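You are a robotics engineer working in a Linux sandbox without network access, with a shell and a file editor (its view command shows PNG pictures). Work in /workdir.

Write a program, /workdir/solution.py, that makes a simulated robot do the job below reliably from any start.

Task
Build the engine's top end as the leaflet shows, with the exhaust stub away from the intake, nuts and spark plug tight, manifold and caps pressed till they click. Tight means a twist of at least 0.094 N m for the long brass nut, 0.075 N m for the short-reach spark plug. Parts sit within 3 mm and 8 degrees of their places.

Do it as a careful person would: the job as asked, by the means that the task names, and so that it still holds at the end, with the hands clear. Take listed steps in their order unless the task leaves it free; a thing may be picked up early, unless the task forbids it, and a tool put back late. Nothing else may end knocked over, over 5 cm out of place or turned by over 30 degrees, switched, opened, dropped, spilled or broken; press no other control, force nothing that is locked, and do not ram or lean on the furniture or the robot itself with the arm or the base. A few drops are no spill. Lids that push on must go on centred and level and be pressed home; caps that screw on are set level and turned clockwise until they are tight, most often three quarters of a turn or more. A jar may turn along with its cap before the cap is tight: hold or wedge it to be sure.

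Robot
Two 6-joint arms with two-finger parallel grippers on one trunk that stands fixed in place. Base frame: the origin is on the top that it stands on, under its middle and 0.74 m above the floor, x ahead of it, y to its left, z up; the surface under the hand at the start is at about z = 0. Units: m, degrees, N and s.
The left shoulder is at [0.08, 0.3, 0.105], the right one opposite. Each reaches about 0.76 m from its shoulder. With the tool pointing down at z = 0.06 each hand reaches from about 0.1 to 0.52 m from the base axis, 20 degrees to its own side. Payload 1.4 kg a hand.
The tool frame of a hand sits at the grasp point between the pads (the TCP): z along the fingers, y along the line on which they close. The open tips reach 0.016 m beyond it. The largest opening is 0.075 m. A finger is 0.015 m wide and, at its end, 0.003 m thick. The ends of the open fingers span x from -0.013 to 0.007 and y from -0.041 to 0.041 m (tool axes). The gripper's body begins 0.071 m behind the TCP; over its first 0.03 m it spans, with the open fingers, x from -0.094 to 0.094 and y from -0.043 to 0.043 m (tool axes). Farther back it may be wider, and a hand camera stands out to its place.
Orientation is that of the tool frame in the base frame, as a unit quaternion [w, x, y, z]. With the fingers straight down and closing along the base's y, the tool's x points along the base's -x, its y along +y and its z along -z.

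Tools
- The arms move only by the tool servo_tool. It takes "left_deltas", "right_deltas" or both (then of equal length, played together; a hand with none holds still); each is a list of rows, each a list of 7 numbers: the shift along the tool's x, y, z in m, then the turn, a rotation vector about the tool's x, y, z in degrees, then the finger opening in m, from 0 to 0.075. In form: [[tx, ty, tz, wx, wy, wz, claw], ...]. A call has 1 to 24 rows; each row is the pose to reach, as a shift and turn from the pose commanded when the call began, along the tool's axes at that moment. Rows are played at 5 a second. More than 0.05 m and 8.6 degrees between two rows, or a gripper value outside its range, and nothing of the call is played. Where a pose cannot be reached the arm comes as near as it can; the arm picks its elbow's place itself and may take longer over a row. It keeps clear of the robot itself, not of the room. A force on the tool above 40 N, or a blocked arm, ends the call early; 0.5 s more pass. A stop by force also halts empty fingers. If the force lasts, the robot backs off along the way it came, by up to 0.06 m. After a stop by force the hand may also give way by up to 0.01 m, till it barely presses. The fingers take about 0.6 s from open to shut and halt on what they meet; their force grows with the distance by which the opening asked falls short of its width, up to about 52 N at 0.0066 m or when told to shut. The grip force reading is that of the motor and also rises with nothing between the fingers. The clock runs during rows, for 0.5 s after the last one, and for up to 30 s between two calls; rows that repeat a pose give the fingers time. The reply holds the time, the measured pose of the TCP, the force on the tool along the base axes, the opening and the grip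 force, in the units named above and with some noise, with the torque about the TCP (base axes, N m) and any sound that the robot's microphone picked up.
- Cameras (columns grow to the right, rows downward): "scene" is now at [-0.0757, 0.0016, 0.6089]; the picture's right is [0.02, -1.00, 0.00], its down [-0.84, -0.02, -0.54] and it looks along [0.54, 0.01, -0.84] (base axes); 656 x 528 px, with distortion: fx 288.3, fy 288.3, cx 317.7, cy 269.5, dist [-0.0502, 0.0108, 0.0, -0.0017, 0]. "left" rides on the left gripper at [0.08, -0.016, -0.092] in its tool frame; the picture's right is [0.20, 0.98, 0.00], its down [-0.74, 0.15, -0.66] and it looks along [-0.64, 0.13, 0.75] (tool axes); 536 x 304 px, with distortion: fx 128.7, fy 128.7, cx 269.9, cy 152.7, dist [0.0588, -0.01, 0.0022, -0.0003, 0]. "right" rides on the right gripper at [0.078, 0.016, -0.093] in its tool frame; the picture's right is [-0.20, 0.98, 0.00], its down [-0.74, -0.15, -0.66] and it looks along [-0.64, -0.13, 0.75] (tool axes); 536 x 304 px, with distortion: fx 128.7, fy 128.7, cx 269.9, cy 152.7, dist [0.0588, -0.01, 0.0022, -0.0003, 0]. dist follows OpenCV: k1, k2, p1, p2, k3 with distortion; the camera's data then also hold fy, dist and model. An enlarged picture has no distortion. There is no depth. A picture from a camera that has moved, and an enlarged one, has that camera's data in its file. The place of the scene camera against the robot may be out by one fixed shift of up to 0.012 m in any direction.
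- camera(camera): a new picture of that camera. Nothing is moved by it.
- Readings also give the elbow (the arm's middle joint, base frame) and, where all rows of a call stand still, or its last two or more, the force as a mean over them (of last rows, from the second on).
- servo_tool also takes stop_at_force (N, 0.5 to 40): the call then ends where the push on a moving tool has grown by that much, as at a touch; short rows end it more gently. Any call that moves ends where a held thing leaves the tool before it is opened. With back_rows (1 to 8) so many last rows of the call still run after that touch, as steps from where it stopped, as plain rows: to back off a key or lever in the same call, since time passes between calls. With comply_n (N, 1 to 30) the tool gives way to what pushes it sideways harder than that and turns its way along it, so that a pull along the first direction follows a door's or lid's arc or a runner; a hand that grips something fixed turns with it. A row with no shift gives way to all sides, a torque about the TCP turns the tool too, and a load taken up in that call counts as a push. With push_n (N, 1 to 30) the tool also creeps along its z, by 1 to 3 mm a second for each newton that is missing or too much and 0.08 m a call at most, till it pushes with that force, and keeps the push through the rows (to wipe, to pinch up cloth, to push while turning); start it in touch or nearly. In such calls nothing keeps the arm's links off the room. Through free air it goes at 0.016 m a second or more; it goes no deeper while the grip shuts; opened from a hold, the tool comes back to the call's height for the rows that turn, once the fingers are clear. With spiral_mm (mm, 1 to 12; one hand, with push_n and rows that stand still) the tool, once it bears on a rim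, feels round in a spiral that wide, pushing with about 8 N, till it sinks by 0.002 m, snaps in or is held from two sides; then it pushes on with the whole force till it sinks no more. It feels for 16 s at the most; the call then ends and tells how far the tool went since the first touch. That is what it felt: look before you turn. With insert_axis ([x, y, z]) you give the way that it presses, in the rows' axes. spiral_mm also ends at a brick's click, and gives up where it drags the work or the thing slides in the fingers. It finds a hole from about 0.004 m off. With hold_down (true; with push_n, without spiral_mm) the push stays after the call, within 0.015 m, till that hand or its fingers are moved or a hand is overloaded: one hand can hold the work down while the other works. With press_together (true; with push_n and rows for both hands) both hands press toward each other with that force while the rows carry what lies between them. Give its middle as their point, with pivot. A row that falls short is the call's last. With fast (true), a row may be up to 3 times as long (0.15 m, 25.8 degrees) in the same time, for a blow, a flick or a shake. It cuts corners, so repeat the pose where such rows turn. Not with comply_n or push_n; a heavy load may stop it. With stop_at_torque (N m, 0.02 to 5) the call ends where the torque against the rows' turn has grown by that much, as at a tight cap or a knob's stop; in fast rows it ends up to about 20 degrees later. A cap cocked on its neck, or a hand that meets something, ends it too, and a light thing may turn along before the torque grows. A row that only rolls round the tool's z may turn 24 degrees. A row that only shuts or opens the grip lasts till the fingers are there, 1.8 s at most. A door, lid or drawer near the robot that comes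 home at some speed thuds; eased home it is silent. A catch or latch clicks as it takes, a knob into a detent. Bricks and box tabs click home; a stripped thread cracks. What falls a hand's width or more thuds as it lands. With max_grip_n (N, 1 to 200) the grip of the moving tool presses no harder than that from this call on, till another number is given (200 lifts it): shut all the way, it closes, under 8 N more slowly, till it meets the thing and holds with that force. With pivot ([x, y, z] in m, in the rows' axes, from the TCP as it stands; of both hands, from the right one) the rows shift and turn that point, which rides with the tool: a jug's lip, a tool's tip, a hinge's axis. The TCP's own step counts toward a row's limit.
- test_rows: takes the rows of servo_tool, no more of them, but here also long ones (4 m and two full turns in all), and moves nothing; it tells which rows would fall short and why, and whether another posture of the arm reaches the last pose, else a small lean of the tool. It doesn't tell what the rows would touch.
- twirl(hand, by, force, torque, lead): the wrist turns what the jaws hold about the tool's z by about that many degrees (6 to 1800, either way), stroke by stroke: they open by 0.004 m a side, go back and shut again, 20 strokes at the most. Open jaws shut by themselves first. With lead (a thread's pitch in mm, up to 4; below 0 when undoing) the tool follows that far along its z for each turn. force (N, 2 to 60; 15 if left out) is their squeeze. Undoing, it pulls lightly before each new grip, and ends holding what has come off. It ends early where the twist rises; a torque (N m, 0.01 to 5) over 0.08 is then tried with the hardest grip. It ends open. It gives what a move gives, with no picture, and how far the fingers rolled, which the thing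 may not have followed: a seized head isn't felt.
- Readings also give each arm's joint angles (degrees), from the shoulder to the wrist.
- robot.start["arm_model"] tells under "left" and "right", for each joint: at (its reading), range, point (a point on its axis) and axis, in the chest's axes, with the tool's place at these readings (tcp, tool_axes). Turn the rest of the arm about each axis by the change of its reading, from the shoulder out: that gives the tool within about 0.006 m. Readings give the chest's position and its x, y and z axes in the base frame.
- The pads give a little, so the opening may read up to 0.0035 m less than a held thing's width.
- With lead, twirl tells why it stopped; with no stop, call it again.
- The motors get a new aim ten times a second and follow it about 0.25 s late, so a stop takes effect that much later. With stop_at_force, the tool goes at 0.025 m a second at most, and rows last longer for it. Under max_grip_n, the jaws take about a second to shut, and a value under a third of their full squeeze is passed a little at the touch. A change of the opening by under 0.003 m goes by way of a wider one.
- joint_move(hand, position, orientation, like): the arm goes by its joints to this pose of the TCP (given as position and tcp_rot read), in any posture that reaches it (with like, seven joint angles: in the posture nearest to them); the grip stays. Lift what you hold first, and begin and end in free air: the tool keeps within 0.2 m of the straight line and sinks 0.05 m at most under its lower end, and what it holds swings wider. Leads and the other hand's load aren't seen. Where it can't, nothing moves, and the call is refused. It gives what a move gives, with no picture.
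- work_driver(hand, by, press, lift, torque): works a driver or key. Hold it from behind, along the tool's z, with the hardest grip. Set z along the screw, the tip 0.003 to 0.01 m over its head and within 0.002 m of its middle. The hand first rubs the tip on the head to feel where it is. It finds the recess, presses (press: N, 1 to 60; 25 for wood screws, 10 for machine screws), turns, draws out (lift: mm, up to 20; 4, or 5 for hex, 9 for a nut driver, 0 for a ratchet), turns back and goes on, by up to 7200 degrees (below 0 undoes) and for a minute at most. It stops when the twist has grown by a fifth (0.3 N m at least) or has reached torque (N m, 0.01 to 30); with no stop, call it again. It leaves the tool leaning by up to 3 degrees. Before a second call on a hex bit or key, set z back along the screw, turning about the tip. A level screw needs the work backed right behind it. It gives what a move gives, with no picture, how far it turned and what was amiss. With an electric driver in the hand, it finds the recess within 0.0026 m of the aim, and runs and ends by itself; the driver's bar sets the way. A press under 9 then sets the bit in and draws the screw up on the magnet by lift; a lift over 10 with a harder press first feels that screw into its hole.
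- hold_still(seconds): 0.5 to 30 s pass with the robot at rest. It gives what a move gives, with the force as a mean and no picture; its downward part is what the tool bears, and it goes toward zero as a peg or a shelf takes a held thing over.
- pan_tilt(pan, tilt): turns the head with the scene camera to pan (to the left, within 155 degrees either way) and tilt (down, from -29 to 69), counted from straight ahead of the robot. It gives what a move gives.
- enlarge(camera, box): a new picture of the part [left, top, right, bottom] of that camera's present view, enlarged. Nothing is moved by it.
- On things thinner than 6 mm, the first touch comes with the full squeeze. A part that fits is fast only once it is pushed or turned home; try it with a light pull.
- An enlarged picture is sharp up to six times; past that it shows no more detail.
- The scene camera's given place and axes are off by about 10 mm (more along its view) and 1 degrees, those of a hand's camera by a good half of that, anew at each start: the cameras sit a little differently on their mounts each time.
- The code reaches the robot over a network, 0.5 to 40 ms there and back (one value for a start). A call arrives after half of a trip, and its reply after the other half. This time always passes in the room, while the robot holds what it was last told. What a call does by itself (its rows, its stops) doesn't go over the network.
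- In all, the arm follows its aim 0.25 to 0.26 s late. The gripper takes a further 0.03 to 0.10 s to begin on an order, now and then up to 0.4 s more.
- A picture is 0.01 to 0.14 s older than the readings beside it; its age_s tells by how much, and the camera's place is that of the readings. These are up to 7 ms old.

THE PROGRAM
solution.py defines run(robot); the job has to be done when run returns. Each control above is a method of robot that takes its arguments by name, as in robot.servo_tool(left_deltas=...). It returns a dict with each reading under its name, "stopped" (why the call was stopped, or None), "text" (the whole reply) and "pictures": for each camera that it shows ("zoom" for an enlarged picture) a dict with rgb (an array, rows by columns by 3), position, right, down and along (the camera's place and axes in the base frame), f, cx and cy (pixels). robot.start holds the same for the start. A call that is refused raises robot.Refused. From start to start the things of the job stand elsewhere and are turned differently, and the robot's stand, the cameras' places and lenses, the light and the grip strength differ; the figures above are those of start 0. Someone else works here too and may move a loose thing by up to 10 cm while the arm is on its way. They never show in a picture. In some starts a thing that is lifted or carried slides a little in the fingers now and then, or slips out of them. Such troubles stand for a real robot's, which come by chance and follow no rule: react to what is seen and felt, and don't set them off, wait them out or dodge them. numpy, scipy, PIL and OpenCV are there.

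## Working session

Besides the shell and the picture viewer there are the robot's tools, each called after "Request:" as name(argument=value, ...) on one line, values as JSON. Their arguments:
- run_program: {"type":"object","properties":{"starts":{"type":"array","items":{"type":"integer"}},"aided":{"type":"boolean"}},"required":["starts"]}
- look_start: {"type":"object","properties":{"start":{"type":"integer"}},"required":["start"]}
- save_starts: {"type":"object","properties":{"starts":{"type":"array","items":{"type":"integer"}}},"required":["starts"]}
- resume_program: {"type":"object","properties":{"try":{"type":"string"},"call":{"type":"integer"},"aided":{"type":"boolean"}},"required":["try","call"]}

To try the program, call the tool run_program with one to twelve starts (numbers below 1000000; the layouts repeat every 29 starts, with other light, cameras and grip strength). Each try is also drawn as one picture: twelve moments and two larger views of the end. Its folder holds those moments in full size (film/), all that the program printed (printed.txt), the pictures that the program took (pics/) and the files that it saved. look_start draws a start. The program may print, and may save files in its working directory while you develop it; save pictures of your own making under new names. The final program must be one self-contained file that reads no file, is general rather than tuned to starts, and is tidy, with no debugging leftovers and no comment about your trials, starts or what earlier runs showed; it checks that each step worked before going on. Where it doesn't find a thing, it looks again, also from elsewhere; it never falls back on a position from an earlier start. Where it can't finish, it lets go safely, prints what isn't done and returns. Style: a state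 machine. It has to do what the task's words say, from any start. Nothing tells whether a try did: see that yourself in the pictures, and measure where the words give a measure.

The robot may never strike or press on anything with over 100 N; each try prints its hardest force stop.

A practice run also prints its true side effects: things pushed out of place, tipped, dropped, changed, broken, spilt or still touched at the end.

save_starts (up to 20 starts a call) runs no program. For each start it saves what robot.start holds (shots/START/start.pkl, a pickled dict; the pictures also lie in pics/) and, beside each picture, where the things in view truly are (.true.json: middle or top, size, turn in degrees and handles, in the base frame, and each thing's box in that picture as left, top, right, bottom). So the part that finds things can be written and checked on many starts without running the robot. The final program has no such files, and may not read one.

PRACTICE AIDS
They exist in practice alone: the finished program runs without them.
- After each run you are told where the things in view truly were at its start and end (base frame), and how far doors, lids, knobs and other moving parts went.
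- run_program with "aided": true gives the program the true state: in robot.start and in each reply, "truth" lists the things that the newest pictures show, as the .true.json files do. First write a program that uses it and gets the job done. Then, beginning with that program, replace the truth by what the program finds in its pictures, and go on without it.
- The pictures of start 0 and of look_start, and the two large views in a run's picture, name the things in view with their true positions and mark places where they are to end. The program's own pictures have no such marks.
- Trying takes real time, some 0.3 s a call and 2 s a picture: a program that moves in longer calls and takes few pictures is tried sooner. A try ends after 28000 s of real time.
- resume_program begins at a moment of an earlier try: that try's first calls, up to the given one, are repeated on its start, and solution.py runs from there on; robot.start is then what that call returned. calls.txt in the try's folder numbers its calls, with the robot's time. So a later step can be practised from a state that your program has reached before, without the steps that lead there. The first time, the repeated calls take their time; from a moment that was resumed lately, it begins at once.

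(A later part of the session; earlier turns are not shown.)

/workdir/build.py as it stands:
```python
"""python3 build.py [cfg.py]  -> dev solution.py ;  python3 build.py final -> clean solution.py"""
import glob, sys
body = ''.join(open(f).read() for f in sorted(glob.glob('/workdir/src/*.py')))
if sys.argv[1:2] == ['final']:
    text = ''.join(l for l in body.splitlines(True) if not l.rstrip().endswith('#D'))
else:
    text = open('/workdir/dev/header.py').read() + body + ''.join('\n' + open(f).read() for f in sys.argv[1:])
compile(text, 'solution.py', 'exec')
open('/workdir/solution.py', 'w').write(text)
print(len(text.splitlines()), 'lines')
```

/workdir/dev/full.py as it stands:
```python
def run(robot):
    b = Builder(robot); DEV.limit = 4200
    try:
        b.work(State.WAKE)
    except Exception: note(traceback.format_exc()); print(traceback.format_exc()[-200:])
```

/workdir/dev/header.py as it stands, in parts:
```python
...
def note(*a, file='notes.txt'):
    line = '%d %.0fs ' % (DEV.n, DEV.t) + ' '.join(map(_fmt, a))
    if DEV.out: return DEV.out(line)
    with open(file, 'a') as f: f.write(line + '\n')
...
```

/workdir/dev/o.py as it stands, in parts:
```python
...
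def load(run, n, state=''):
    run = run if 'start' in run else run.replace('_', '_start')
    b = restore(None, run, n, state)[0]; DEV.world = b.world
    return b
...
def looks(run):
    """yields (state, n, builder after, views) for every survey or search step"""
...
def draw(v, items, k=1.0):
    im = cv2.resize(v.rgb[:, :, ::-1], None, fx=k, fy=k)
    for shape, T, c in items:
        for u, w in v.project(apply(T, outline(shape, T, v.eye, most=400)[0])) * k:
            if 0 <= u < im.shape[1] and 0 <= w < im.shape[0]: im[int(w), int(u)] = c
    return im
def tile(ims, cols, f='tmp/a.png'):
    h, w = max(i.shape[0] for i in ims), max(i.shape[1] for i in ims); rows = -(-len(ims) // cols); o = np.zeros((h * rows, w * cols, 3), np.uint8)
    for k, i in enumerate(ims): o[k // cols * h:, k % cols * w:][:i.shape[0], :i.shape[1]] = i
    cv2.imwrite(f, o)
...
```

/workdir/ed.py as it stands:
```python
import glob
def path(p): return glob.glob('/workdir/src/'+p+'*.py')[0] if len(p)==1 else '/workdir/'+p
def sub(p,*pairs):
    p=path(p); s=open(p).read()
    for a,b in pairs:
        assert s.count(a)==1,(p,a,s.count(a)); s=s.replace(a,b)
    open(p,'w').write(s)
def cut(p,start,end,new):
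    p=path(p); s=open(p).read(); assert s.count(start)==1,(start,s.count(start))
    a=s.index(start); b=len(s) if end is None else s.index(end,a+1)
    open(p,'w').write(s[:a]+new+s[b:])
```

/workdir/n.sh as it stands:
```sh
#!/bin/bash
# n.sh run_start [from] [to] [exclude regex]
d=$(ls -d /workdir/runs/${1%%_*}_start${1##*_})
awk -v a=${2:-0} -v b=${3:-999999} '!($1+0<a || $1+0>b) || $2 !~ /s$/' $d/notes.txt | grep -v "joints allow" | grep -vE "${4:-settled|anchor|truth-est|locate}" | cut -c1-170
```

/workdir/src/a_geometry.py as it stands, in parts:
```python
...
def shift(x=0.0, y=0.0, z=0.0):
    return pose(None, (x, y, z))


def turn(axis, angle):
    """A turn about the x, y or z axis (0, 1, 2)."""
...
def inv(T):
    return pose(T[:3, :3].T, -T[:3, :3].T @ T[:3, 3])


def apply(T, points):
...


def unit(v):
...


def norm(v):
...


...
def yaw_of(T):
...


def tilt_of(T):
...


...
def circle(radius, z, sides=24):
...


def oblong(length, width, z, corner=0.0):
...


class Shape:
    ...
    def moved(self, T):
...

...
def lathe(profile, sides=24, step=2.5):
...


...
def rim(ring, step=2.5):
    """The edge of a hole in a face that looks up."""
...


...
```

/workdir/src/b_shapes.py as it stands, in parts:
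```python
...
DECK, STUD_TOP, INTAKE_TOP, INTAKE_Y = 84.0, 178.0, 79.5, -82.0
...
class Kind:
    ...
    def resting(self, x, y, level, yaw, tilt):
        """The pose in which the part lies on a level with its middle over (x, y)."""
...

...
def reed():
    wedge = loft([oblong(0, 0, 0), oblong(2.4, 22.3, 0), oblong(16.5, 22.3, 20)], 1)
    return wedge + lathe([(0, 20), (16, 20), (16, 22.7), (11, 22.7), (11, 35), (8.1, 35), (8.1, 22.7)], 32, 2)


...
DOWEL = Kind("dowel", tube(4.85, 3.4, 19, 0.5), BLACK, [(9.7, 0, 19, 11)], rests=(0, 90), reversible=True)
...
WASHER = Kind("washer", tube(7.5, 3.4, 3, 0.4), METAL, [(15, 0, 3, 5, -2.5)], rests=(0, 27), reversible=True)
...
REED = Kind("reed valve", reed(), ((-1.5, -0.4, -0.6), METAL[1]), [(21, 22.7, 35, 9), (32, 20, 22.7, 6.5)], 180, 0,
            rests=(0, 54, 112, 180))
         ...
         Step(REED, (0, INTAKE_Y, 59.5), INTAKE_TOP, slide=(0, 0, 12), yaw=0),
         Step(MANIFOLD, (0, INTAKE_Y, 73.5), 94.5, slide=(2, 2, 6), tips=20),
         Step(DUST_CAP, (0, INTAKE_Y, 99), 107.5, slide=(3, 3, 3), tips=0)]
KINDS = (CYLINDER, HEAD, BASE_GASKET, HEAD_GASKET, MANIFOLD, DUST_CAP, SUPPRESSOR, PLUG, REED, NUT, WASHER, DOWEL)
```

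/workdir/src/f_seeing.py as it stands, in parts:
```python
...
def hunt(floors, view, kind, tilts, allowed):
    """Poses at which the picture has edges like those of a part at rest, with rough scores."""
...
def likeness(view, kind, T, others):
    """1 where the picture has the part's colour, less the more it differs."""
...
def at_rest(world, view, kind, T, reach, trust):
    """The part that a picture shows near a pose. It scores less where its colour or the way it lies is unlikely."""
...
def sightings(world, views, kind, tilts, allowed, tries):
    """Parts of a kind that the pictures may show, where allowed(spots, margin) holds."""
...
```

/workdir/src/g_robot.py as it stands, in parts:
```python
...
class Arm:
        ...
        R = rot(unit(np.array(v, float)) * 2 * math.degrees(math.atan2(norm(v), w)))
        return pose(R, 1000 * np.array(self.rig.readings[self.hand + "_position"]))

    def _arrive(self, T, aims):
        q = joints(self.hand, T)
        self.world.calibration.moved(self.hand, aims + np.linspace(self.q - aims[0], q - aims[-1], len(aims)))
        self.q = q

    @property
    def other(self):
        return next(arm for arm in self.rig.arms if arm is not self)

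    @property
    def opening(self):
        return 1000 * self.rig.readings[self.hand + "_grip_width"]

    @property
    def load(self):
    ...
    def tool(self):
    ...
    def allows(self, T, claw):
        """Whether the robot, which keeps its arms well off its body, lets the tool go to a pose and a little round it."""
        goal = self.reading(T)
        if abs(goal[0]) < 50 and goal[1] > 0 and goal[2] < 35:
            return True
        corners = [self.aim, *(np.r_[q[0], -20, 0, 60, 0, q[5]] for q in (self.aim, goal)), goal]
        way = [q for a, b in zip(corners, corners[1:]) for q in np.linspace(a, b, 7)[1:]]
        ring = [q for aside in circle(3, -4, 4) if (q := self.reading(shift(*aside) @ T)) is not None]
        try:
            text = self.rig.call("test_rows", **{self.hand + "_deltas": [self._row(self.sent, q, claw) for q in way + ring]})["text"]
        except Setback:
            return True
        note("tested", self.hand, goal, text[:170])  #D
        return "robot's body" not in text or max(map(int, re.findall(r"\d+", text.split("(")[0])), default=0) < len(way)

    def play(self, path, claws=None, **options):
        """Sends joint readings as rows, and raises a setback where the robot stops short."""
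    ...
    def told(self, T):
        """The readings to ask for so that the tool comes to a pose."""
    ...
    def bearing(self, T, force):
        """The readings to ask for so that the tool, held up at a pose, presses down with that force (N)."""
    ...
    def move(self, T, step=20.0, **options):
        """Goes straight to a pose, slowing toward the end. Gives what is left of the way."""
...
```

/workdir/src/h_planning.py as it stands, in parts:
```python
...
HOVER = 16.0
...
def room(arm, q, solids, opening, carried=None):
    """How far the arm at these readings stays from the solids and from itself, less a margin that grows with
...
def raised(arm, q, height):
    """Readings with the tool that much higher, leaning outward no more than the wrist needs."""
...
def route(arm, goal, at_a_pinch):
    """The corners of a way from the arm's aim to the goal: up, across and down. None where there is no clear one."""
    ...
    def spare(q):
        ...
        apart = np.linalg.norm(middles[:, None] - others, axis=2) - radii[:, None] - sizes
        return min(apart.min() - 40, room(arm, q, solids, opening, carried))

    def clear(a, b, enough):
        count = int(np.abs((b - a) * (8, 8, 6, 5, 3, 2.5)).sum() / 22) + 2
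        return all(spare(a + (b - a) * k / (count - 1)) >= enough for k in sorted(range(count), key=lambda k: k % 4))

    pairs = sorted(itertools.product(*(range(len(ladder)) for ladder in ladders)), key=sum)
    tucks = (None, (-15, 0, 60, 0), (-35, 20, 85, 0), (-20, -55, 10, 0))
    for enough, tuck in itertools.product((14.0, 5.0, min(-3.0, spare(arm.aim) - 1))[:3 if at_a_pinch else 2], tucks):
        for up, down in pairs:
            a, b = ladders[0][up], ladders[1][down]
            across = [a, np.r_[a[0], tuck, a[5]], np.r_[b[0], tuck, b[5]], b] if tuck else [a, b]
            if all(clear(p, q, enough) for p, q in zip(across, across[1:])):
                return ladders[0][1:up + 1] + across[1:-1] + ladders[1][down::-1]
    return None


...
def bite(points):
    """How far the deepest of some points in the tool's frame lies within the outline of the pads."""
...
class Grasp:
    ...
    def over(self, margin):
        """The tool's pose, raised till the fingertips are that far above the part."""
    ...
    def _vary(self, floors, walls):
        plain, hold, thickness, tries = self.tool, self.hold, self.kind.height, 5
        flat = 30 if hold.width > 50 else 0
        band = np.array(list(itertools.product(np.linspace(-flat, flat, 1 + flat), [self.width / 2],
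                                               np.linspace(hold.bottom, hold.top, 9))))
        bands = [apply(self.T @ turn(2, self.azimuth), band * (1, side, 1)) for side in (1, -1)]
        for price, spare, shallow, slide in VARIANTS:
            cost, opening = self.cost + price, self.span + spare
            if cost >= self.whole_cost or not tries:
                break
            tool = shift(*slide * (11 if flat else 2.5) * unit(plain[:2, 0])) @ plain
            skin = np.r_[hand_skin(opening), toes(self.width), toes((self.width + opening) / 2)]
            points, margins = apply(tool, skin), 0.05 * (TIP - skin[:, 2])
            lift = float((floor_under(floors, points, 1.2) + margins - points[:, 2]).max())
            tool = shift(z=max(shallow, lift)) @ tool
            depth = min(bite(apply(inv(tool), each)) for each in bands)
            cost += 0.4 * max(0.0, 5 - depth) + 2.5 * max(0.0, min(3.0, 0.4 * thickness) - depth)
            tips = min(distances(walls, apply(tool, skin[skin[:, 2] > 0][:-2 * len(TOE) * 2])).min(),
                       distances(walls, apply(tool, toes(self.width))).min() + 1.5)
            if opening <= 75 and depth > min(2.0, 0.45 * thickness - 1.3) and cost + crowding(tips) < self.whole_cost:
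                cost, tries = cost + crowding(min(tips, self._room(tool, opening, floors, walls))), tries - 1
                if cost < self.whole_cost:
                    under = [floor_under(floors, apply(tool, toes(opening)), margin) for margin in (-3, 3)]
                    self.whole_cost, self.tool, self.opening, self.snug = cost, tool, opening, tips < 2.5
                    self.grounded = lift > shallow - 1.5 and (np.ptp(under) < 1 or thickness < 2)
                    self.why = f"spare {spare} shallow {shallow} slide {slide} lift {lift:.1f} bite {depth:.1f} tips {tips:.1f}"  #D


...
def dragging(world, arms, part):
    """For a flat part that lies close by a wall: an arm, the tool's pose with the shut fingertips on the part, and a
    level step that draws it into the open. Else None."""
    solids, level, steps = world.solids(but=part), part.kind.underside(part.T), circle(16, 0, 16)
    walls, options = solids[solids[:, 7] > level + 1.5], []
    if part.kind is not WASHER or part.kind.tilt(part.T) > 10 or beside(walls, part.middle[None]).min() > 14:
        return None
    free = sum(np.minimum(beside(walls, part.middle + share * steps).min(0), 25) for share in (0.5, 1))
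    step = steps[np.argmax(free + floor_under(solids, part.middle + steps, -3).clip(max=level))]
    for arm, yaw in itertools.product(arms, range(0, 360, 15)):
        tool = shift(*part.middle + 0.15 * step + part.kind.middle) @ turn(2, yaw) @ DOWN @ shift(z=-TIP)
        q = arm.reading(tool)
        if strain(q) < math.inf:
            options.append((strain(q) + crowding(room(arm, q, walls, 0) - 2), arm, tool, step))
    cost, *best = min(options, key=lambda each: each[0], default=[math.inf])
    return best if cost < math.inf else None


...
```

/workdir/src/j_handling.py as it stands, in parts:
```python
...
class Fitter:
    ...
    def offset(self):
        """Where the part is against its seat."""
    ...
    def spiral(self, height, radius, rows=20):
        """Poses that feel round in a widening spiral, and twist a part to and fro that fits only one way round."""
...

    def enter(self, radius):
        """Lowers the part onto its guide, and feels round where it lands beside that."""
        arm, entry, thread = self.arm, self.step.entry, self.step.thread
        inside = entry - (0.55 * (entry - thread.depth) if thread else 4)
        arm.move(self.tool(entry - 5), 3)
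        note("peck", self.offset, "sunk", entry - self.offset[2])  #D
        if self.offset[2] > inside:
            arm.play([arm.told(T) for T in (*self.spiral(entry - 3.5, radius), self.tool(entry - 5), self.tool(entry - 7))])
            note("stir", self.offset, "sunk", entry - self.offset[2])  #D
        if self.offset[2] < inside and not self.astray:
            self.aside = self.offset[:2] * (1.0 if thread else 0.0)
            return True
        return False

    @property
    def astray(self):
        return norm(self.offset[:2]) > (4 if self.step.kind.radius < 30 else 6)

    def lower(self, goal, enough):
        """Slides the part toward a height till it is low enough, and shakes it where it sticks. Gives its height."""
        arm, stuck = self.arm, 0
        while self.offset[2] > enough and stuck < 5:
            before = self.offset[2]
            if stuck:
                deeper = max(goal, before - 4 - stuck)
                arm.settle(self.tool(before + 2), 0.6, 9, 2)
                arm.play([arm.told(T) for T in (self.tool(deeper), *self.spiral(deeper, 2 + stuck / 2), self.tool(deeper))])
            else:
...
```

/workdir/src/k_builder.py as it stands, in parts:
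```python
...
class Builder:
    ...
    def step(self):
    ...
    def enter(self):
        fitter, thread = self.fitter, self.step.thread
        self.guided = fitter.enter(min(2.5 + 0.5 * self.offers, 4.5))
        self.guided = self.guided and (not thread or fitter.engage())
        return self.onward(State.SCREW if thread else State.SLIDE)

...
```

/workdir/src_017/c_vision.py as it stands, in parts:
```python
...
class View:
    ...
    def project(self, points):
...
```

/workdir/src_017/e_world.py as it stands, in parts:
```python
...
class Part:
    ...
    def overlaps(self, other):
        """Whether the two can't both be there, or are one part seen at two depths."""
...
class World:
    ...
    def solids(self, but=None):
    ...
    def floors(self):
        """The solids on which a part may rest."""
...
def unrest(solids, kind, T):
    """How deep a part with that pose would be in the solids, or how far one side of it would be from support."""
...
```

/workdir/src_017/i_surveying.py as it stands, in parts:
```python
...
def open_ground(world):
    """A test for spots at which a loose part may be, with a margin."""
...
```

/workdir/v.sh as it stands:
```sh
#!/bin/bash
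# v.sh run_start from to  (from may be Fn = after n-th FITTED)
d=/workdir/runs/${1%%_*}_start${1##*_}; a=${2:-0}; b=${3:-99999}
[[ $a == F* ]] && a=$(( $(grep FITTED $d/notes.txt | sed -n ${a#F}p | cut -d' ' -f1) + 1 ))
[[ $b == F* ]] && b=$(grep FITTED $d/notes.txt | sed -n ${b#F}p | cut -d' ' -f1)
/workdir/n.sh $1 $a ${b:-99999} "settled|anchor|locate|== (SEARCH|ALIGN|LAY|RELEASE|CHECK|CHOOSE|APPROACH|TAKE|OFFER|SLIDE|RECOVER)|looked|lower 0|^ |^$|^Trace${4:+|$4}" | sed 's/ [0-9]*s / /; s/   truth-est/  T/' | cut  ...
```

View /workdir/tmp/a.png

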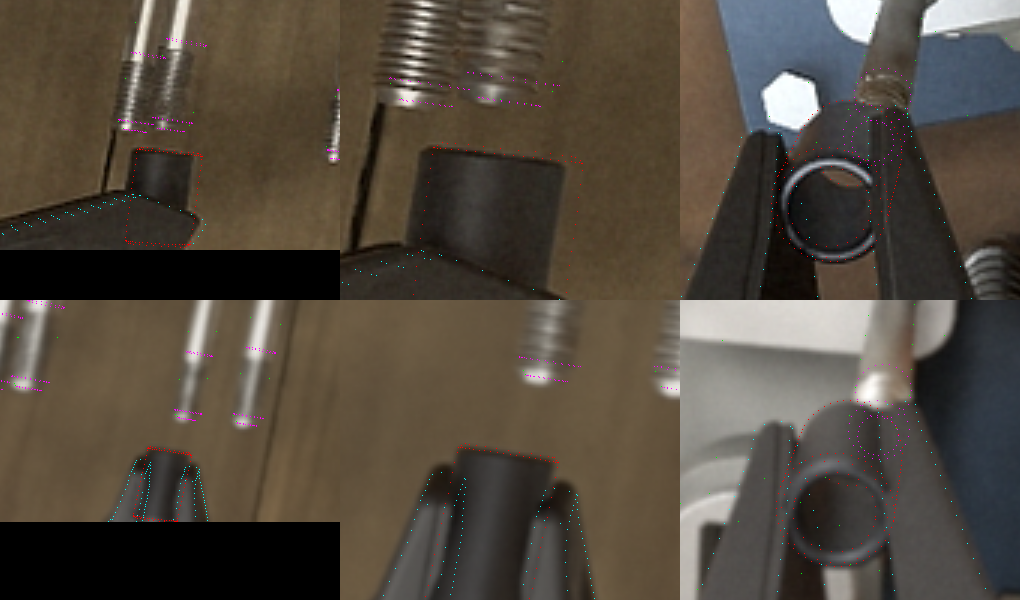

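```bash
cd /workdir && cat > tmp/e.py <<'E'
from ed import *
cut('j', '    def enter(self, radius):', '    @property\n    def astray', '''    def enter(self, radius):
        """Lowers the part onto its guide. Where it lands beside that, it feels round with a push that comes and goes,
        so that it doesn't stick."""
        arm, entry, thread = self.arm, self.step.entry, self.step.thread
        inside = entry - (0.55 * (entry - thread.depth) if thread else 3.5)
        arm.move(self.tool(entry - 5), 3)
        note("peck", self.offset, "sunk", entry - self.offset[2])  #D
        if self.offset[2] > inside:
            poses = self.spiral(self.offset[2], radius, 22) + [self.tool(self.offset[2] - 1)] * 2
            arm.play([arm.bearing(T, force) for T, force in zip(poses, [-0.5, 4] * 11 + [2, 2])])
            note("stir", self.offset, "sunk", entry - self.offset[2])  #D
        if self.offset[2] > inside or self.astray or self.step.kind in (DOWEL, WASHER) and not self.captive():
            return False
        self.aside = self.offset[:2] * (1.0 if thread else 0.0)
        return True

    def captive(self):
        """Whether a stud holds the part back when it is tugged to both sides."""
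        across, height, ends = unit(self.arm.tool[:2, 1]), self.offset[2], []
        for way in (9, -9):
            self.arm.play([self.arm.told(self.tool(height - 1, way * across))] * 2)
            ends.append(self.offset[:2] @ across)
        self.arm.move(self.tool(height, 1.5 * across))
        note("tug", ends[0] - ends[1], self.offset)  #D
        return ends[0] - ends[1] < 10

''')
sub('k', ('min(2.5 + 0.5 * self.offers, 4.5)', 'min(3.2 + 0.6 * self.offers, 5.5)'))
sub('h', ('''            depth = min(bite(apply(inv(tool), each)) for each in bands)
''', '''            depth = min(np.mean([bite(apply(inv(tool), each) + (error, 0, 0)) for error in (-3, 0, 3)]) for each in bands)
'''), ('circle(16, 0, 16)', 'circle(19, 0, 16)'))
sub('g', ('goal[1] > 0 and goal[2] < 35', 'goal[1] > -8 and goal[2] < 48'))
E
PYTHONPATH=. python3 tmp/e.py; ./v.sh 019_0 40 99 | cut -c1-100 | tr '\n' '|'; cat dev/sv.py; ./v.sh 019_14 F1 F3 "refind|plan|placing|tested"
```

```text
43 tested right [8.69 -14.2 43.3 39.0 1.42 -7.07] every row is in reach|44 tested right [6.54 -12.3 41.5 42.9 11.7 -37.9] every row is in reach|44 plan 0.95 right -20 spare 14 shallow 0 slide 0 lift -25.9 bite 5.9 tips 22.0 False [-4.82 -267.8 |46 refind reed valve 0.24 [26.9 17.4 -0.05] z 8.86 tilt 0.06 unrest 0.14|46   T [-24.6 -84.1 -6.18] z [-3.00 44.0] tilt 54 yaw 40.00|48 refind reed valve 0.06 [-0.04 0.27 0.01] z 8.93 tilt 0.06 unrest 0.07|48   T [2.44 -66.9 -6.25] z [-3.00 44.0] tilt 54 yaw 40.00|48 SETBACK the part isn't where it was seen|48 == SURVEY reed valve|61 == FINISH reed valve|"""replays surveys and searches: python3 dev/sv.py 013_0 ..."""
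exec(open('/workdir/dev/o.py').read())
def truths(n):
    out=[]
    for f in glob.glob('shots/%d/pics/*.true.json'%(n%29)):
        d=json.load(open(f)); out+=d if isinstance(d,list) else d['things']
    return out
ims=[]
for run in sys.argv[1:]:
    DEV.out=lambda s:None; parts=[]; t0=time.time(); tr=truths(int(run.split('_')[1])); src={}; first=True
    for s,n,b,vs in looks(run):
        if s=='SURVEY' and not first or any(p.fitted for p in b.world.parts): break
        first=False; W=b.world; W.parts=parts; W.mirages=[]
        for kind in KINDS: discover(W,vs,kind,open_ground(W))
        parts=W.parts
        for p in parts: src.setdefault(id(p),(p,s,vs))
    line=[]
    for p in parts:
        ts=[(norm(apply(W.base,1000*np.array(t['centre']))-p.middle),t['tilt']) for t in tr if t['name'].startswith(TRUE[p.kind.name])]
        d,tilt=min(ts,default=(999,0)); tl=tilt_of(p.T); bad=d>(10 if p.kind is CYLINDER else 4) or min(abs(tl-tilt),abs(180-tl-tilt))>8
        if bad and (d<30 or p.score<0.6) or p.score<0.5:
            line.append('%s %.2f d%.0f t%.0f/%.0f u%.1f %s'%(p.kind.name,p.score,d,tl,tilt,unrest(W.solids(but=p),p.kind,p.T),src[id(p)][1][:3]))
            v=min(src[id(p)][2],key=lambda v:norm(v.project(p.middle)-(v.width/2,v.height/2))); im=draw(v,[(p.kind.shape,p.T,(0,255,0))],2)
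            ims.append(cv2.getRectSubPix(im,(200,200),tuple(map(float,2*v.project(p.middle)))))
    miss=collections.Counter(s.kind.name for s in STEPS)-collections.Counter(p.kind.name for p in parts)
    print(run,'%.0fs'%(time.time()-t0),'missing',dict(miss),'|',' ; '.join(line))
if ims: tile(ims,min(6,len(ims)))
78 closed 27.80 [-0.42 -0.18 1.20 0.20 -0.06 0.21]
85 inspect 0.65 [0.00 0.42 0.70] [-3.12 -0.28 -2.67 0.49 -0.45 -0.16]
86 == ENTER manifold
87 peck [0.00 -0.72 15.3 -0.49 0.11 0.21] sunk 5.72
88 released [0.46 -0.27 1.77 -0.41 0.05 0.13]
93 check manifold 0.76 [0.00 0.00 0.76] [-0.26 -0.39 2.28 -0.10 -0.07 0.24] home 0.76
93 == PRESS manifold
98 !! {'heard': 'snap'}
98 press 6 [1.09 -0.63 -1.27 -0.02 -0.14 0.05]
103 check manifold 0.76 [0.00 0.00 0.75] [-0.31 -0.15 1.20 -0.04 -0.19 -0.03] home 0.75
103 FITTED manifold
110 closed 33.60 [-0.63 -0.13 -1.16 0.17 -0.03 0.02]
117 inspect 0.75 [0.00 0.00 0.75] [0.12 0.20 -1.17 0.07 1.07 -0.05]
118 == ENTER red cap
119 peck [-0.36 -0.15 2.89 0.17 0.53 -0.04] sunk 5.61
119 released [-0.36 -0.15 2.89 0.17 0.53 -0.04]
124 check red cap 0.75 [0.00 0.45 0.78] [-0.12 0.12 1.25 -0.30 0.15 0.14] home 0.75
124 == PRESS red cap
130 press 6 [0.46 -0.93 -0.32 0.29 -0.23 -0.04]
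131 press 10 [0.45 -1.00 -0.26 0.14 -0.11 0.00]
132 !! {'heard': 'snap'}
132 press 14 [0.25 -1.53 -1.84 -0.01 0.01 -0.03]
137 check red cap 0.80 [0.00 0.00 0.80] [-0.79 -0.10 0.62 0.06 0.47 0.27] home 0.80
137 FITTED red cap
137 == FINISH 
```

```bash
cd /workdir && cat > dev/t.py <<'E'
exec(open('/workdir/dev/o.py').read())
s, n, b, vs = list(looks('019_0'))[-1]; W = b.world
p = apply(W.base, (308, -330, 20)); v = max(vs, key=lambda v: v.inside(p))
res = sorted((at_rest(W, v, REED, REED.resting(*p[:2], 9, yaw, 54), 8, 0.55) for yaw in range(0, 360, 20)), key=lambda e: -e.score)
for r in res[:3]: print(r.score, r.middle - p, yaw_of(r.T), tilt_of(r.T), likeness(v, REED, r.T, []), unrest(W.solids(), REED, r.T))
for r in sorted(sightings(W, vs, REED, REED.rests[1:], open_ground(W), 24), key=lambda e: -e.score)[:5]: print('s', r.score, r.middle - p, tilt_of(r.T), [q.kind.name for q in W.parts + W.mirages if q.overlaps(r)])
print([(q.kind.name, q.score, q.middle - p) for q in W.parts if norm(q.middle - p) < 40])
c = tuple(map(float, 3 * v.project(p)))
tile([cv2.getRectSubPix(draw(v, it, 3), (330, 300), c) for it in ([], [(REED.shape, res[0].T, (0, 255, 0))])], 2)
E
python3 dev/t.py
```

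```text
0.6201741103031972 [ 0.4 -0.7  0.8] -52.00800775793931 55.829851846052975 1.0 0.7850322723388672
0.6166295657720517 [ 0.4 -0.7  0.8] -52.40563671266822 55.78830633761505 1.0 0.720341682434082
0.5971871810178452 [ 1.1 -0.1  0.5] -43.64160881297093 56.763474863891766 1.0 0.5440235137939453
s 0.3687395329464662 [-57.  611.5   5.1] 116.00082696109172 ['head gasket']
s 0.34860822266649305 [-59.4 615.9   5.1] 116.1270376425216 ['head gasket']
s 0.3053038035642412 [-59.4 615.    5. ] 115.6216349988096 ['head gasket']
s 0.3034974627365425 [-6.8  1.6  0.1] 51.44809209982893 []
s 0.29841279448781116 [-57.2 614.1   5.7] 110.20580420274139 ['head gasket']
[]
```

View /workdir/tmp/a.png

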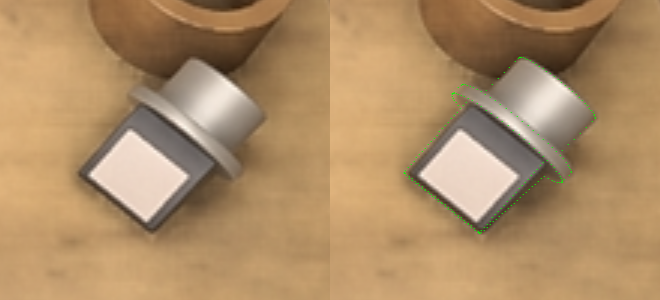

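```bash
cd /workdir && cat > tmp/e.py <<'E'
from ed import *
sub('b', ('''    return wedge + lathe([(0, 20),''', '''    petal = rim(np.array([(1.9, -9.2, 1.2), (1.9, 9.2, 1.2), (6.9, 9.2, 15.2), (6.9, -9.2, 15.2)]))
    wedge += petal + petal.moved(turn(2, 180))
    return wedge + lathe([(0, 20),'''), ('INTAKE_Y, 73.5), 94.5', 'INTAKE_Y, 74.2), 94.5'), ('(0, INTAKE_Y, 99), 107.5', '(0, INTAKE_Y, 99.3), 108'))
E
PYTHONPATH=. python3 tmp/e.py; grep -A8 "^def rim" src/a_geometry.py; cat src/c_vision.py | sed -n 1,135p; cat >> dev/t.py <<'E'
for tilts in ([54], REED.rests[1:]):
    R = sorted(hunt(W.floors(), v, REED, tilts, open_ground(W)), key=lambda e: -e[0])
    print([(round(s, 2), int(norm(apply(T, REED.middle) - p)), int(yaw_of(T)), int(tilt_of(T))) for s, _, T in R[:14]])
E
python3 dev/t.py | sed 's/np.float64//g'
```

```text
def rim(ring, step=2.5):
    """The edge of a hole in a face that looks up."""
    edges = prism(ring - (0, 0, 1), ring[0, 2], step).edges
    edges = edges[edges[:, 0, 2] > ring[0, 2] - 0.01]
    edges[:, 2], edges[:, 3] = (0, 0, 1), (0, 0, 0.5)
    return Shape(np.zeros((0, 4, 3)), edges)


def hidden(points, eye, bodies, slack=0.7):


# ---------------------------------------------------------------- pictures

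EDGE = 0.035
FRAME = 100


def colour_of(rgb):
    """Brightness, redness and yellowness, as logarithms."""
    return np.log(rgb + 8.0) @ np.array([[1 / 3, 1, 0], [1 / 3, -1, 1], [1 / 3, 0, -1]])


class View:
    """A picture with the pose T of its camera (x to the right, y down), the bodies near its lens and the colour
    that wood has in it."""

    def __init__(self, picture):
        self._take(picture["rgb"], float(picture["f"]), np.array([picture["cx"], picture["cy"]], float))
        self.dist = picture.get("dist")
        u, _, vt = np.linalg.svd(np.array([picture[k] for k in ("right", "down", "along")], float).T)
        self.read = pose(u @ vt, 1000 * np.asarray(picture["position"], float))
        self.T = self.read
        self.near, self.explained = [], None
        colours = colour_of(self.rgb[::6, ::6].reshape(-1, 3))
        self.wood = np.median(colours[colours[:, 1:].sum(1) >= np.median(colours[:, 1:].sum(1))], 0)

    def _take(self, rgb, f, centre):
        self.rgb, self.f, self.centre = np.ascontiguousarray(rgb, np.uint8), f, centre
        self.height, self.width = self.rgb.shape[:2]
        self._tones = self._fields = self._half = None

    @property
    def eye(self):
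        return self.T[:3, 3]

    def pixels(self, local):
        """The pixels of points given in the camera's frame."""
        xy = local[..., :2] / np.maximum(local[..., 2:], 1e-3)
        if self.dist is not None:
            k1, k2, p1, p2 = self.dist[:4]
            x, y = np.clip(xy[..., 0], -9, 9), np.clip(xy[..., 1], -9, 9)
            r2 = np.minimum(x * x + y * y, 5.0)
            grow = 1 + k1 * r2 + k2 * r2 * r2
            xy = np.stack([x * grow + 2 * p1 * x * y + p2 * (r2 + 2 * x * x),
                           y * grow + 2 * p2 * x * y + p1 * (r2 + 2 * y * y)], -1)
        return xy * self.f + self.centre

    def project(self, points):
        return self.pixels(apply(inv(self.T), points))

    def shows(self, uv, border=3):
        return ((uv >= border) & (uv <= (self.width - 1 - border, self.height - 1 - border))).all(-1)

    def inside(self, point):
        """How many pixels a point is from the picture's border."""
        u, v = self.project(point)
        return min(u, v, self.width - u, self.height - v)

    def explain(self, points, along):
        """Notes that the edges through these points belong to something known."""
        self.explained = np.zeros((self.height, self.width), np.uint8)
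        ends = np.stack([self.project(points + k * along) for k in (-2, 2)], 1)
        cv2.polylines(self.explained, list(ends.round().astype(np.int32)), False, 1, 2)

    def tells_of(self, points):
        """Which points are in the picture and not on an edge that is explained already."""
        uv = self.project(points)
        seen = self.shows(uv)
        if self.explained is not None:
            u, v = uv[seen].round().astype(int).T
            seen[seen] = self.explained[v, u] == 0
        return seen

    def rays(self, uv):
        xy = (np.asarray(uv, float) - self.centre) / self.f
        return np.concatenate([xy, np.ones_like(xy[..., :1])], -1) @ self.T[:3, :3].T

    def on_level(self, uv, z):
        """Where the rays of an enlarged picture meet the level z."""
        ray = self.rays(uv)
        return self.eye + ray * (z - self.eye[2]) / ray[..., 2:]

    @property
    def tones(self):
        if self._tones is None:
            self._tones = cv2.GaussianBlur(np.log(self.rgb.astype(np.float32) + 25), (0, 0), 0.8)
        return self._tones

    @property
    def fields(self):
        """For eight directions, how clearly an edge with that normal passes each pixel."""
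        if self._fields is None:
            gx, gy = (cv2.Sobel(self.tones, cv2.CV_32F, k, 1 - k, scale=1 / 8) for k in (1, 0))
            total = np.ones((1, 3), np.float32)
            xx, yy, xy = (cv2.transform(each, total) for each in (gx * gx, gy * gy, gx * gy))
            power = xx + yy + 1e-9
            strength = power / (power + EDGE ** 2)
            c, s = (xx - yy) / power, 2 * xy / power
            self._fields = np.zeros((8, self.height + 2 * FRAME, self.width + 2 * FRAME), np.int8)
            for k in range(8):
                match = np.maximum(c * math.cos(k * math.pi / 4) + s * math.sin(k * math.pi / 4), 0)
                field = cv2.GaussianBlur(strength * match * match, (0, 0), 1.0)
                self._fields[k, FRAME:-FRAME, FRAME:-FRAME] = 100 * (field - 0.6 * cv2.blur(field, (13, 13)))
        return self._fields

    def halved(self, times=1):
        if times <= 0:
            return self
        if self._half is None:
            self._half = copy.copy(self)
            self._half._take(cv2.pyrDown(self.rgb), self.f / 2, self.centre / 2)
        self._half.T = self.T
        return self._half.halved(times - 1)

    def trace(self, T, points, along):
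        """The pixels and picture normals of edge points whose frame has the pose T in the camera's."""
        uv = self.pixels(apply(T, points))
        direction = unit(self.pixels(apply(T, points + 0.2 * along)) - uv)
        return uv, direction[:, ::-1] * (1, -1)

    def slide(self, uv, normal, reach):
        """How well the edge points match the picture for each shift of up to reach pixels."""
        seen = self.shows(uv, reach - FRAME + 1)
        bins = np.round(np.arctan2(normal[seen, 1], normal[seen, 0]) * 8 / np.pi).astype(int) % 8
        u, v = (np.round(uv[seen]).astype(int) + FRAME - reach).T
        windows = np.lib.stride_tricks.sliding_window_view(self.fields, (2 * reach + 1,) * 2, (1, 2))
        return windows[bins, v, u].sum(0, np.int16 if len(u) < 320 else np.int32) / np.float32(100 * max(len(uv), 1))

    def crossings(self, uv, normal, reach):
        """The places and strengths of the edges that cross each normal."""
        steps = np.arange(-reach - 2, reach + 3, dtype=np.float32)
        line = uv[:, None] + steps[None, :, None] * normal[:, None]
        side = normal[:, None, ::-1] * (1, -1)
        left, right = (cv2.remap(self.tones, (line + k * side).astype(np.float32), None, cv2.INTER_LINEAR,
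0.6201741103031972 [ 0.4 -0.7  0.8] -52.00800775793931 55.829851846052975 1.0 0.7850322723388672
0.6166295657720517 [ 0.4 -0.7  0.8] -52.40563671266822 55.78830633761505 1.0 0.720341682434082
0.5971871810178452 [ 1.1 -0.1  0.5] -43.64160881297093 56.763474863891766 1.0 0.5440235137939453
s 0.4038207022571282 [-12.9   8.6   5.3] 113.15298839152493 []
s 0.39775966622950826 [-2.9 -3.2  0.4] 51.953720315957796 []
s 0.37420593110874895 [-8.6  8.8  6.3] 179.90777290546563 []
s 0.3687395329464662 [-57.  611.5   5.1] 116.00082696109172 ['head gasket']
s 0.34860822266649305 [-59.4 615.9   5.1] 116.1270376425216 ['head gasket']
[]
[(0.27, 3, -59, 54), (0.27, 2, -40, 54), (0.2, 202, 20, 54), (0.18, 186, -19, 54), (0.17, 186, -19, 54), (0.17, 232, 0, 54), (0.17, 59, 119, 54), (0.16, 3, 119, 54), (0.16, 196, 20, 54), (0.15, 61, 140, 54), (0.15, 146, 0, 54), (0.15, 62, 160, 54), (0.15, 62, 160, 54), (0.15, 55, 100, 54)]
[(0.27, 3, -59, 54), (0.27, 2, -40, 54), (0.26, 16, 0, 180), (0.25, 16, -40, 112), (0.23, 16, -59, 112), (0.22, 16, 0, 180), (0.21, 5, 140, 112), (0.2, 202, 20, 54), (0.2, 92, 180, 112), (0.2, 11, 0, 180), (0.2, 20, 0, 180), (0.19, 141, 180, 112), (0.19, 25, -140, 112), (0.18, 94, 0, 180)]
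```

```bash
cd /workdir && cat > tmp/e.py <<'E'
from ed import *
sub('b', ('rim(np.array([(1.9, -9.2, 1.2), (1.9, 9.2, 1.2), (6.9, 9.2, 15.2), (6.9, -9.2, 15.2)]))', 'rim(oblong(14.8, 18.5, 0), 1.5).moved(shift(4.4, 0, 8.2) @ turn(1, 109.4))'))
E
PYTHONPATH=. python3 tmp/e.py; python3 dev/t.py | head -6;  sed -n 135,196p src/c_vision.py; cat > dev/t.py <<'E'
exec(open('/workdir/dev/o.py').read())
b = load('017_14', 737, 'RECOVER'); a = b.arm; goal = a.told(b.grasp.over(HOVER)); S = b.world.solids()
print(a.aim, goal, a.other.q, a.other.watching)
for q in (a.aim, goal):
    for h in (0, 25, 55, 90, 130, 170, 210):
        r = raised(a, q, h); print(h, r, None if r is None else room(a, r, S, a.opening))
print([round(room(a, r, S, a.opening)) for r in np.linspace(a.aim, goal, 20)])
E
python3 dev/t.py
```

```text
0.6382119886665086 [ 0.4 -0.8  0.7] -52.55002869344873 55.37554015148404 1.0 0.5457172393798828
0.6373457387229573 [ 0.5 -0.8  0.6] -52.49916535707464 55.475931033061286 1.0 0.4165458679199219
0.6227393947111042 [ 0.5 -0.8  0.6] -52.90028941368876 55.276147970200284 1.0 0.35510826110839844
s 0.6312853237193636 [ 0.5 -0.8  0.6] 55.473211487088776 []
s 0.37317838273044335 [-11.4   9.9   6.3] 179.9100390430486 []
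s 0.3723622849498387 [  6.  251.9  52.2] 120.32893343710221 []
        left, right = (cv2.remap(self.tones, (line + k * side).astype(np.float32), None, cv2.INTER_LINEAR,
                                 borderMode=cv2.BORDER_REPLICATE) for k in (-1, 1))
        both = left + right
        across = (((both[:, 2:] - both[:, :-2]) / 4) ** 2).sum(2)
        lengthwise = (((left - right)[:, 2:-2] / 2) ** 2).sum(2)
        slope = np.sqrt(across)
        before, here, beyond = slope[:, :-2], slope[:, 1:-1], slope[:, 2:]
        peak = (here >= before) & (here > beyond)
        place = steps[2:-2] + peak * (beyond - before) / (2 * np.abs(2 * here - before - beyond) + 1e-9)
        return place, peak * here ** 2 / (here ** 2 + 5 * lengthwise + EDGE ** 2)


def peak(scores):
    """The best of the scores that View.slide gives, and its shift."""
    v, u = np.unravel_index(scores.argmax(), scores.shape)
    return float(scores[v, u]), np.array([u, v]) - len(scores) // 2


class Fit:
    """Draws modelled edges onto those of pictures.

    Each sighting is (view, points, directions, place); place(x) gives the points' frame in the camera's
    for the unknowns x, which start at zero with the given spread. The score tells how well the edges show,
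    the variety how far they are from all running one way."""

    def __init__(self, sightings, spread, reach=6, start=None):
        spread = np.asarray(spread, float)
        self.prior = np.linalg.inv(spread) if spread.ndim == 2 else np.diag(1 / spread ** 2)
        self.x = np.zeros(len(spread)) if start is None else np.array(start, float)
        self.sightings = sightings
        self.score, self.count, self.variety, self.information = 0.0, 0, 0.0, 0 * self.prior
        for width in (reach, max(3, reach // 2), 3):
            self._refine(width)

    def _refine(self, reach):
        slopes, places, strengths, normals = [], [], [], []
        for view, points, along, place in self.sightings:
            uv, normal = view.trace(place(self.x), points, along)
            seen = view.shows(uv)
            if seen.any():
                uv, normal, points = uv[seen], normal[seen], points[seen]
                moves = [view.pixels(apply(place(self.x + 0.02 * e), points)) - uv for e in np.eye(len(self.x))]
                slopes.append((np.array(moves) * normal).sum(2).T / 0.02)
                found = view.crossings(uv, normal, reach)
                places.append(found[0])
                strengths.append(found[1])
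                normals.append(normal @ (1, 1j))
        if not slopes:
            return
        J, place, strength, normal = (np.concatenate(each) for each in (slopes, places, strengths, normals))
        step = np.zeros(len(self.x))
        for sigma in np.geomspace(reach / 2, max(0.7, reach / 6), 6):
            share = strength * np.exp(-0.5 * ((place - (J @ step)[:, None]) / sigma) ** 2)
            total = share.sum(1) + 1e-9
            weight = total / (total + 0.3) / (1 + sigma ** 2)
            self.information = J.T @ (J * weight[:, None])
            pull = J.T @ (weight * (share * place).sum(1) / total)
            step = np.linalg.solve(self.information + self.prior, pull - self.prior @ self.x)
        self.x = self.x + step
        support = (strength * np.exp(-0.5 * ((place - (J @ step)[:, None]) / 1.2) ** 2)).max(1)
        variety = 1 - abs(support @ normal ** 2) / (support.sum() + 1e-9)
        self.score, self.count, self.variety = float(support.mean()), len(J), variety
[-75.4  11.   13.5  60.8   3.9 -36.6] [ -82.8   13.5   11.6   72.    13.2 -112.7] [  0.8 -44.4  24.2  35.3  -0.7  -0.1] False
0 [-75.4  11.   13.5  60.8   3.9 -36.6] 20.64
25 [-75.4  10.2   8.6  66.4   3.9 -36.6] 20.64
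55 [-75.4  10.    2.1  73.2   3.9 -36.6] 20.64
90 [-75.4  10.8  -6.9  81.3   3.9 -36.6] 20.64
130 [-75.4   7.3 -12.2  84.2   3.9 -36.6] 20.64
170 [-75.4   2.1 -15.2  83.4   3.9 -36.6] 20.64
210 [-75.4   1.1 -23.2  86.3   3.9 -36.6] 20.64
0 [ -82.8   13.5   11.6   72.    13.2 -112.7] 12.963386535644531
25 [ -82.8   12.7    6.9   77.6   13.2 -112.7] 20.64
55 [ -82.8   12.4    0.4   84.4   13.2 -112.7] 20.64
90 [ -82.8    7.3   -1.6   85.4   13.2 -112.7] 20.64
130 [ -82.8    0.5   -2.4   84.1   13.2 -112.7] 10.081878662109375
170 [ -82.8   -2.3   -7.8   86.2   13.2 -112.7] 0.7643222808837891
210 [ -82.8   -7.   -10.    84.2   13.2 -112.7] 0.4268951416015625
[21, 20, 14, 5, -3, -11, -19, -25, -29, -30, -27, -21, -15, -8, -4, -4, -2, 2, 8, 13]
```

```bash
cd /workdir && cat > tmp/e.py <<'E'
from ed import *
cut('h', '    tucks = (None, (-15', '            if all(clear(p, q', '''    tucks = (None, (-15, 0, 60, 0), (-35, 20, 85, 0), (-20, -55, 10, 0))
    margins = (14.0, 5.0, min(-3.0, spare(arm.aim) - 1))[:3 if at_a_pinch else 2]
    for enough, tuck, swing in itertools.product(margins, tucks, (1, 0.6)):
        for up, down in pairs:
            a, b = ladders[0][up], ladders[1][down]
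            detour = [np.r_[swing * q[0], tuck or q[1:5], q[5]] for q in (a, b) if tuck or swing < 1]
            across = [a, *detour, b]
''')
E
PYTHONPATH=. python3 tmp/e.py; cat >> dev/t.py <<'E'
t=time.time(); print(np.array(route(a, goal, True)), time.time()-t)
E
python3 dev/t.py | tail -5; sed -i 's/DEV.limit = 4200/DEV.limit = 3900/' dev/full.py; echo 'Arm.allows = lambda *a: True' >> dev/o.py; sed -i 's/|looked|/|looked|tested.*every|/' v.sh; python3 build.py dev/full.py
```

```text
 [ -75.4    2.1  -15.2   83.4    3.9  -36.6]
 [ -45.2  -15.     0.    60.     0.   -36.6]
 [ -49.7  -15.     0.    60.     0.  -112.7]
 [ -82.8   12.7    6.9   77.6   13.2 -112.7]
 [ -82.8   13.5   11.6   72.    13.2 -112.7]] 1.494823932647705
2635 lines
```

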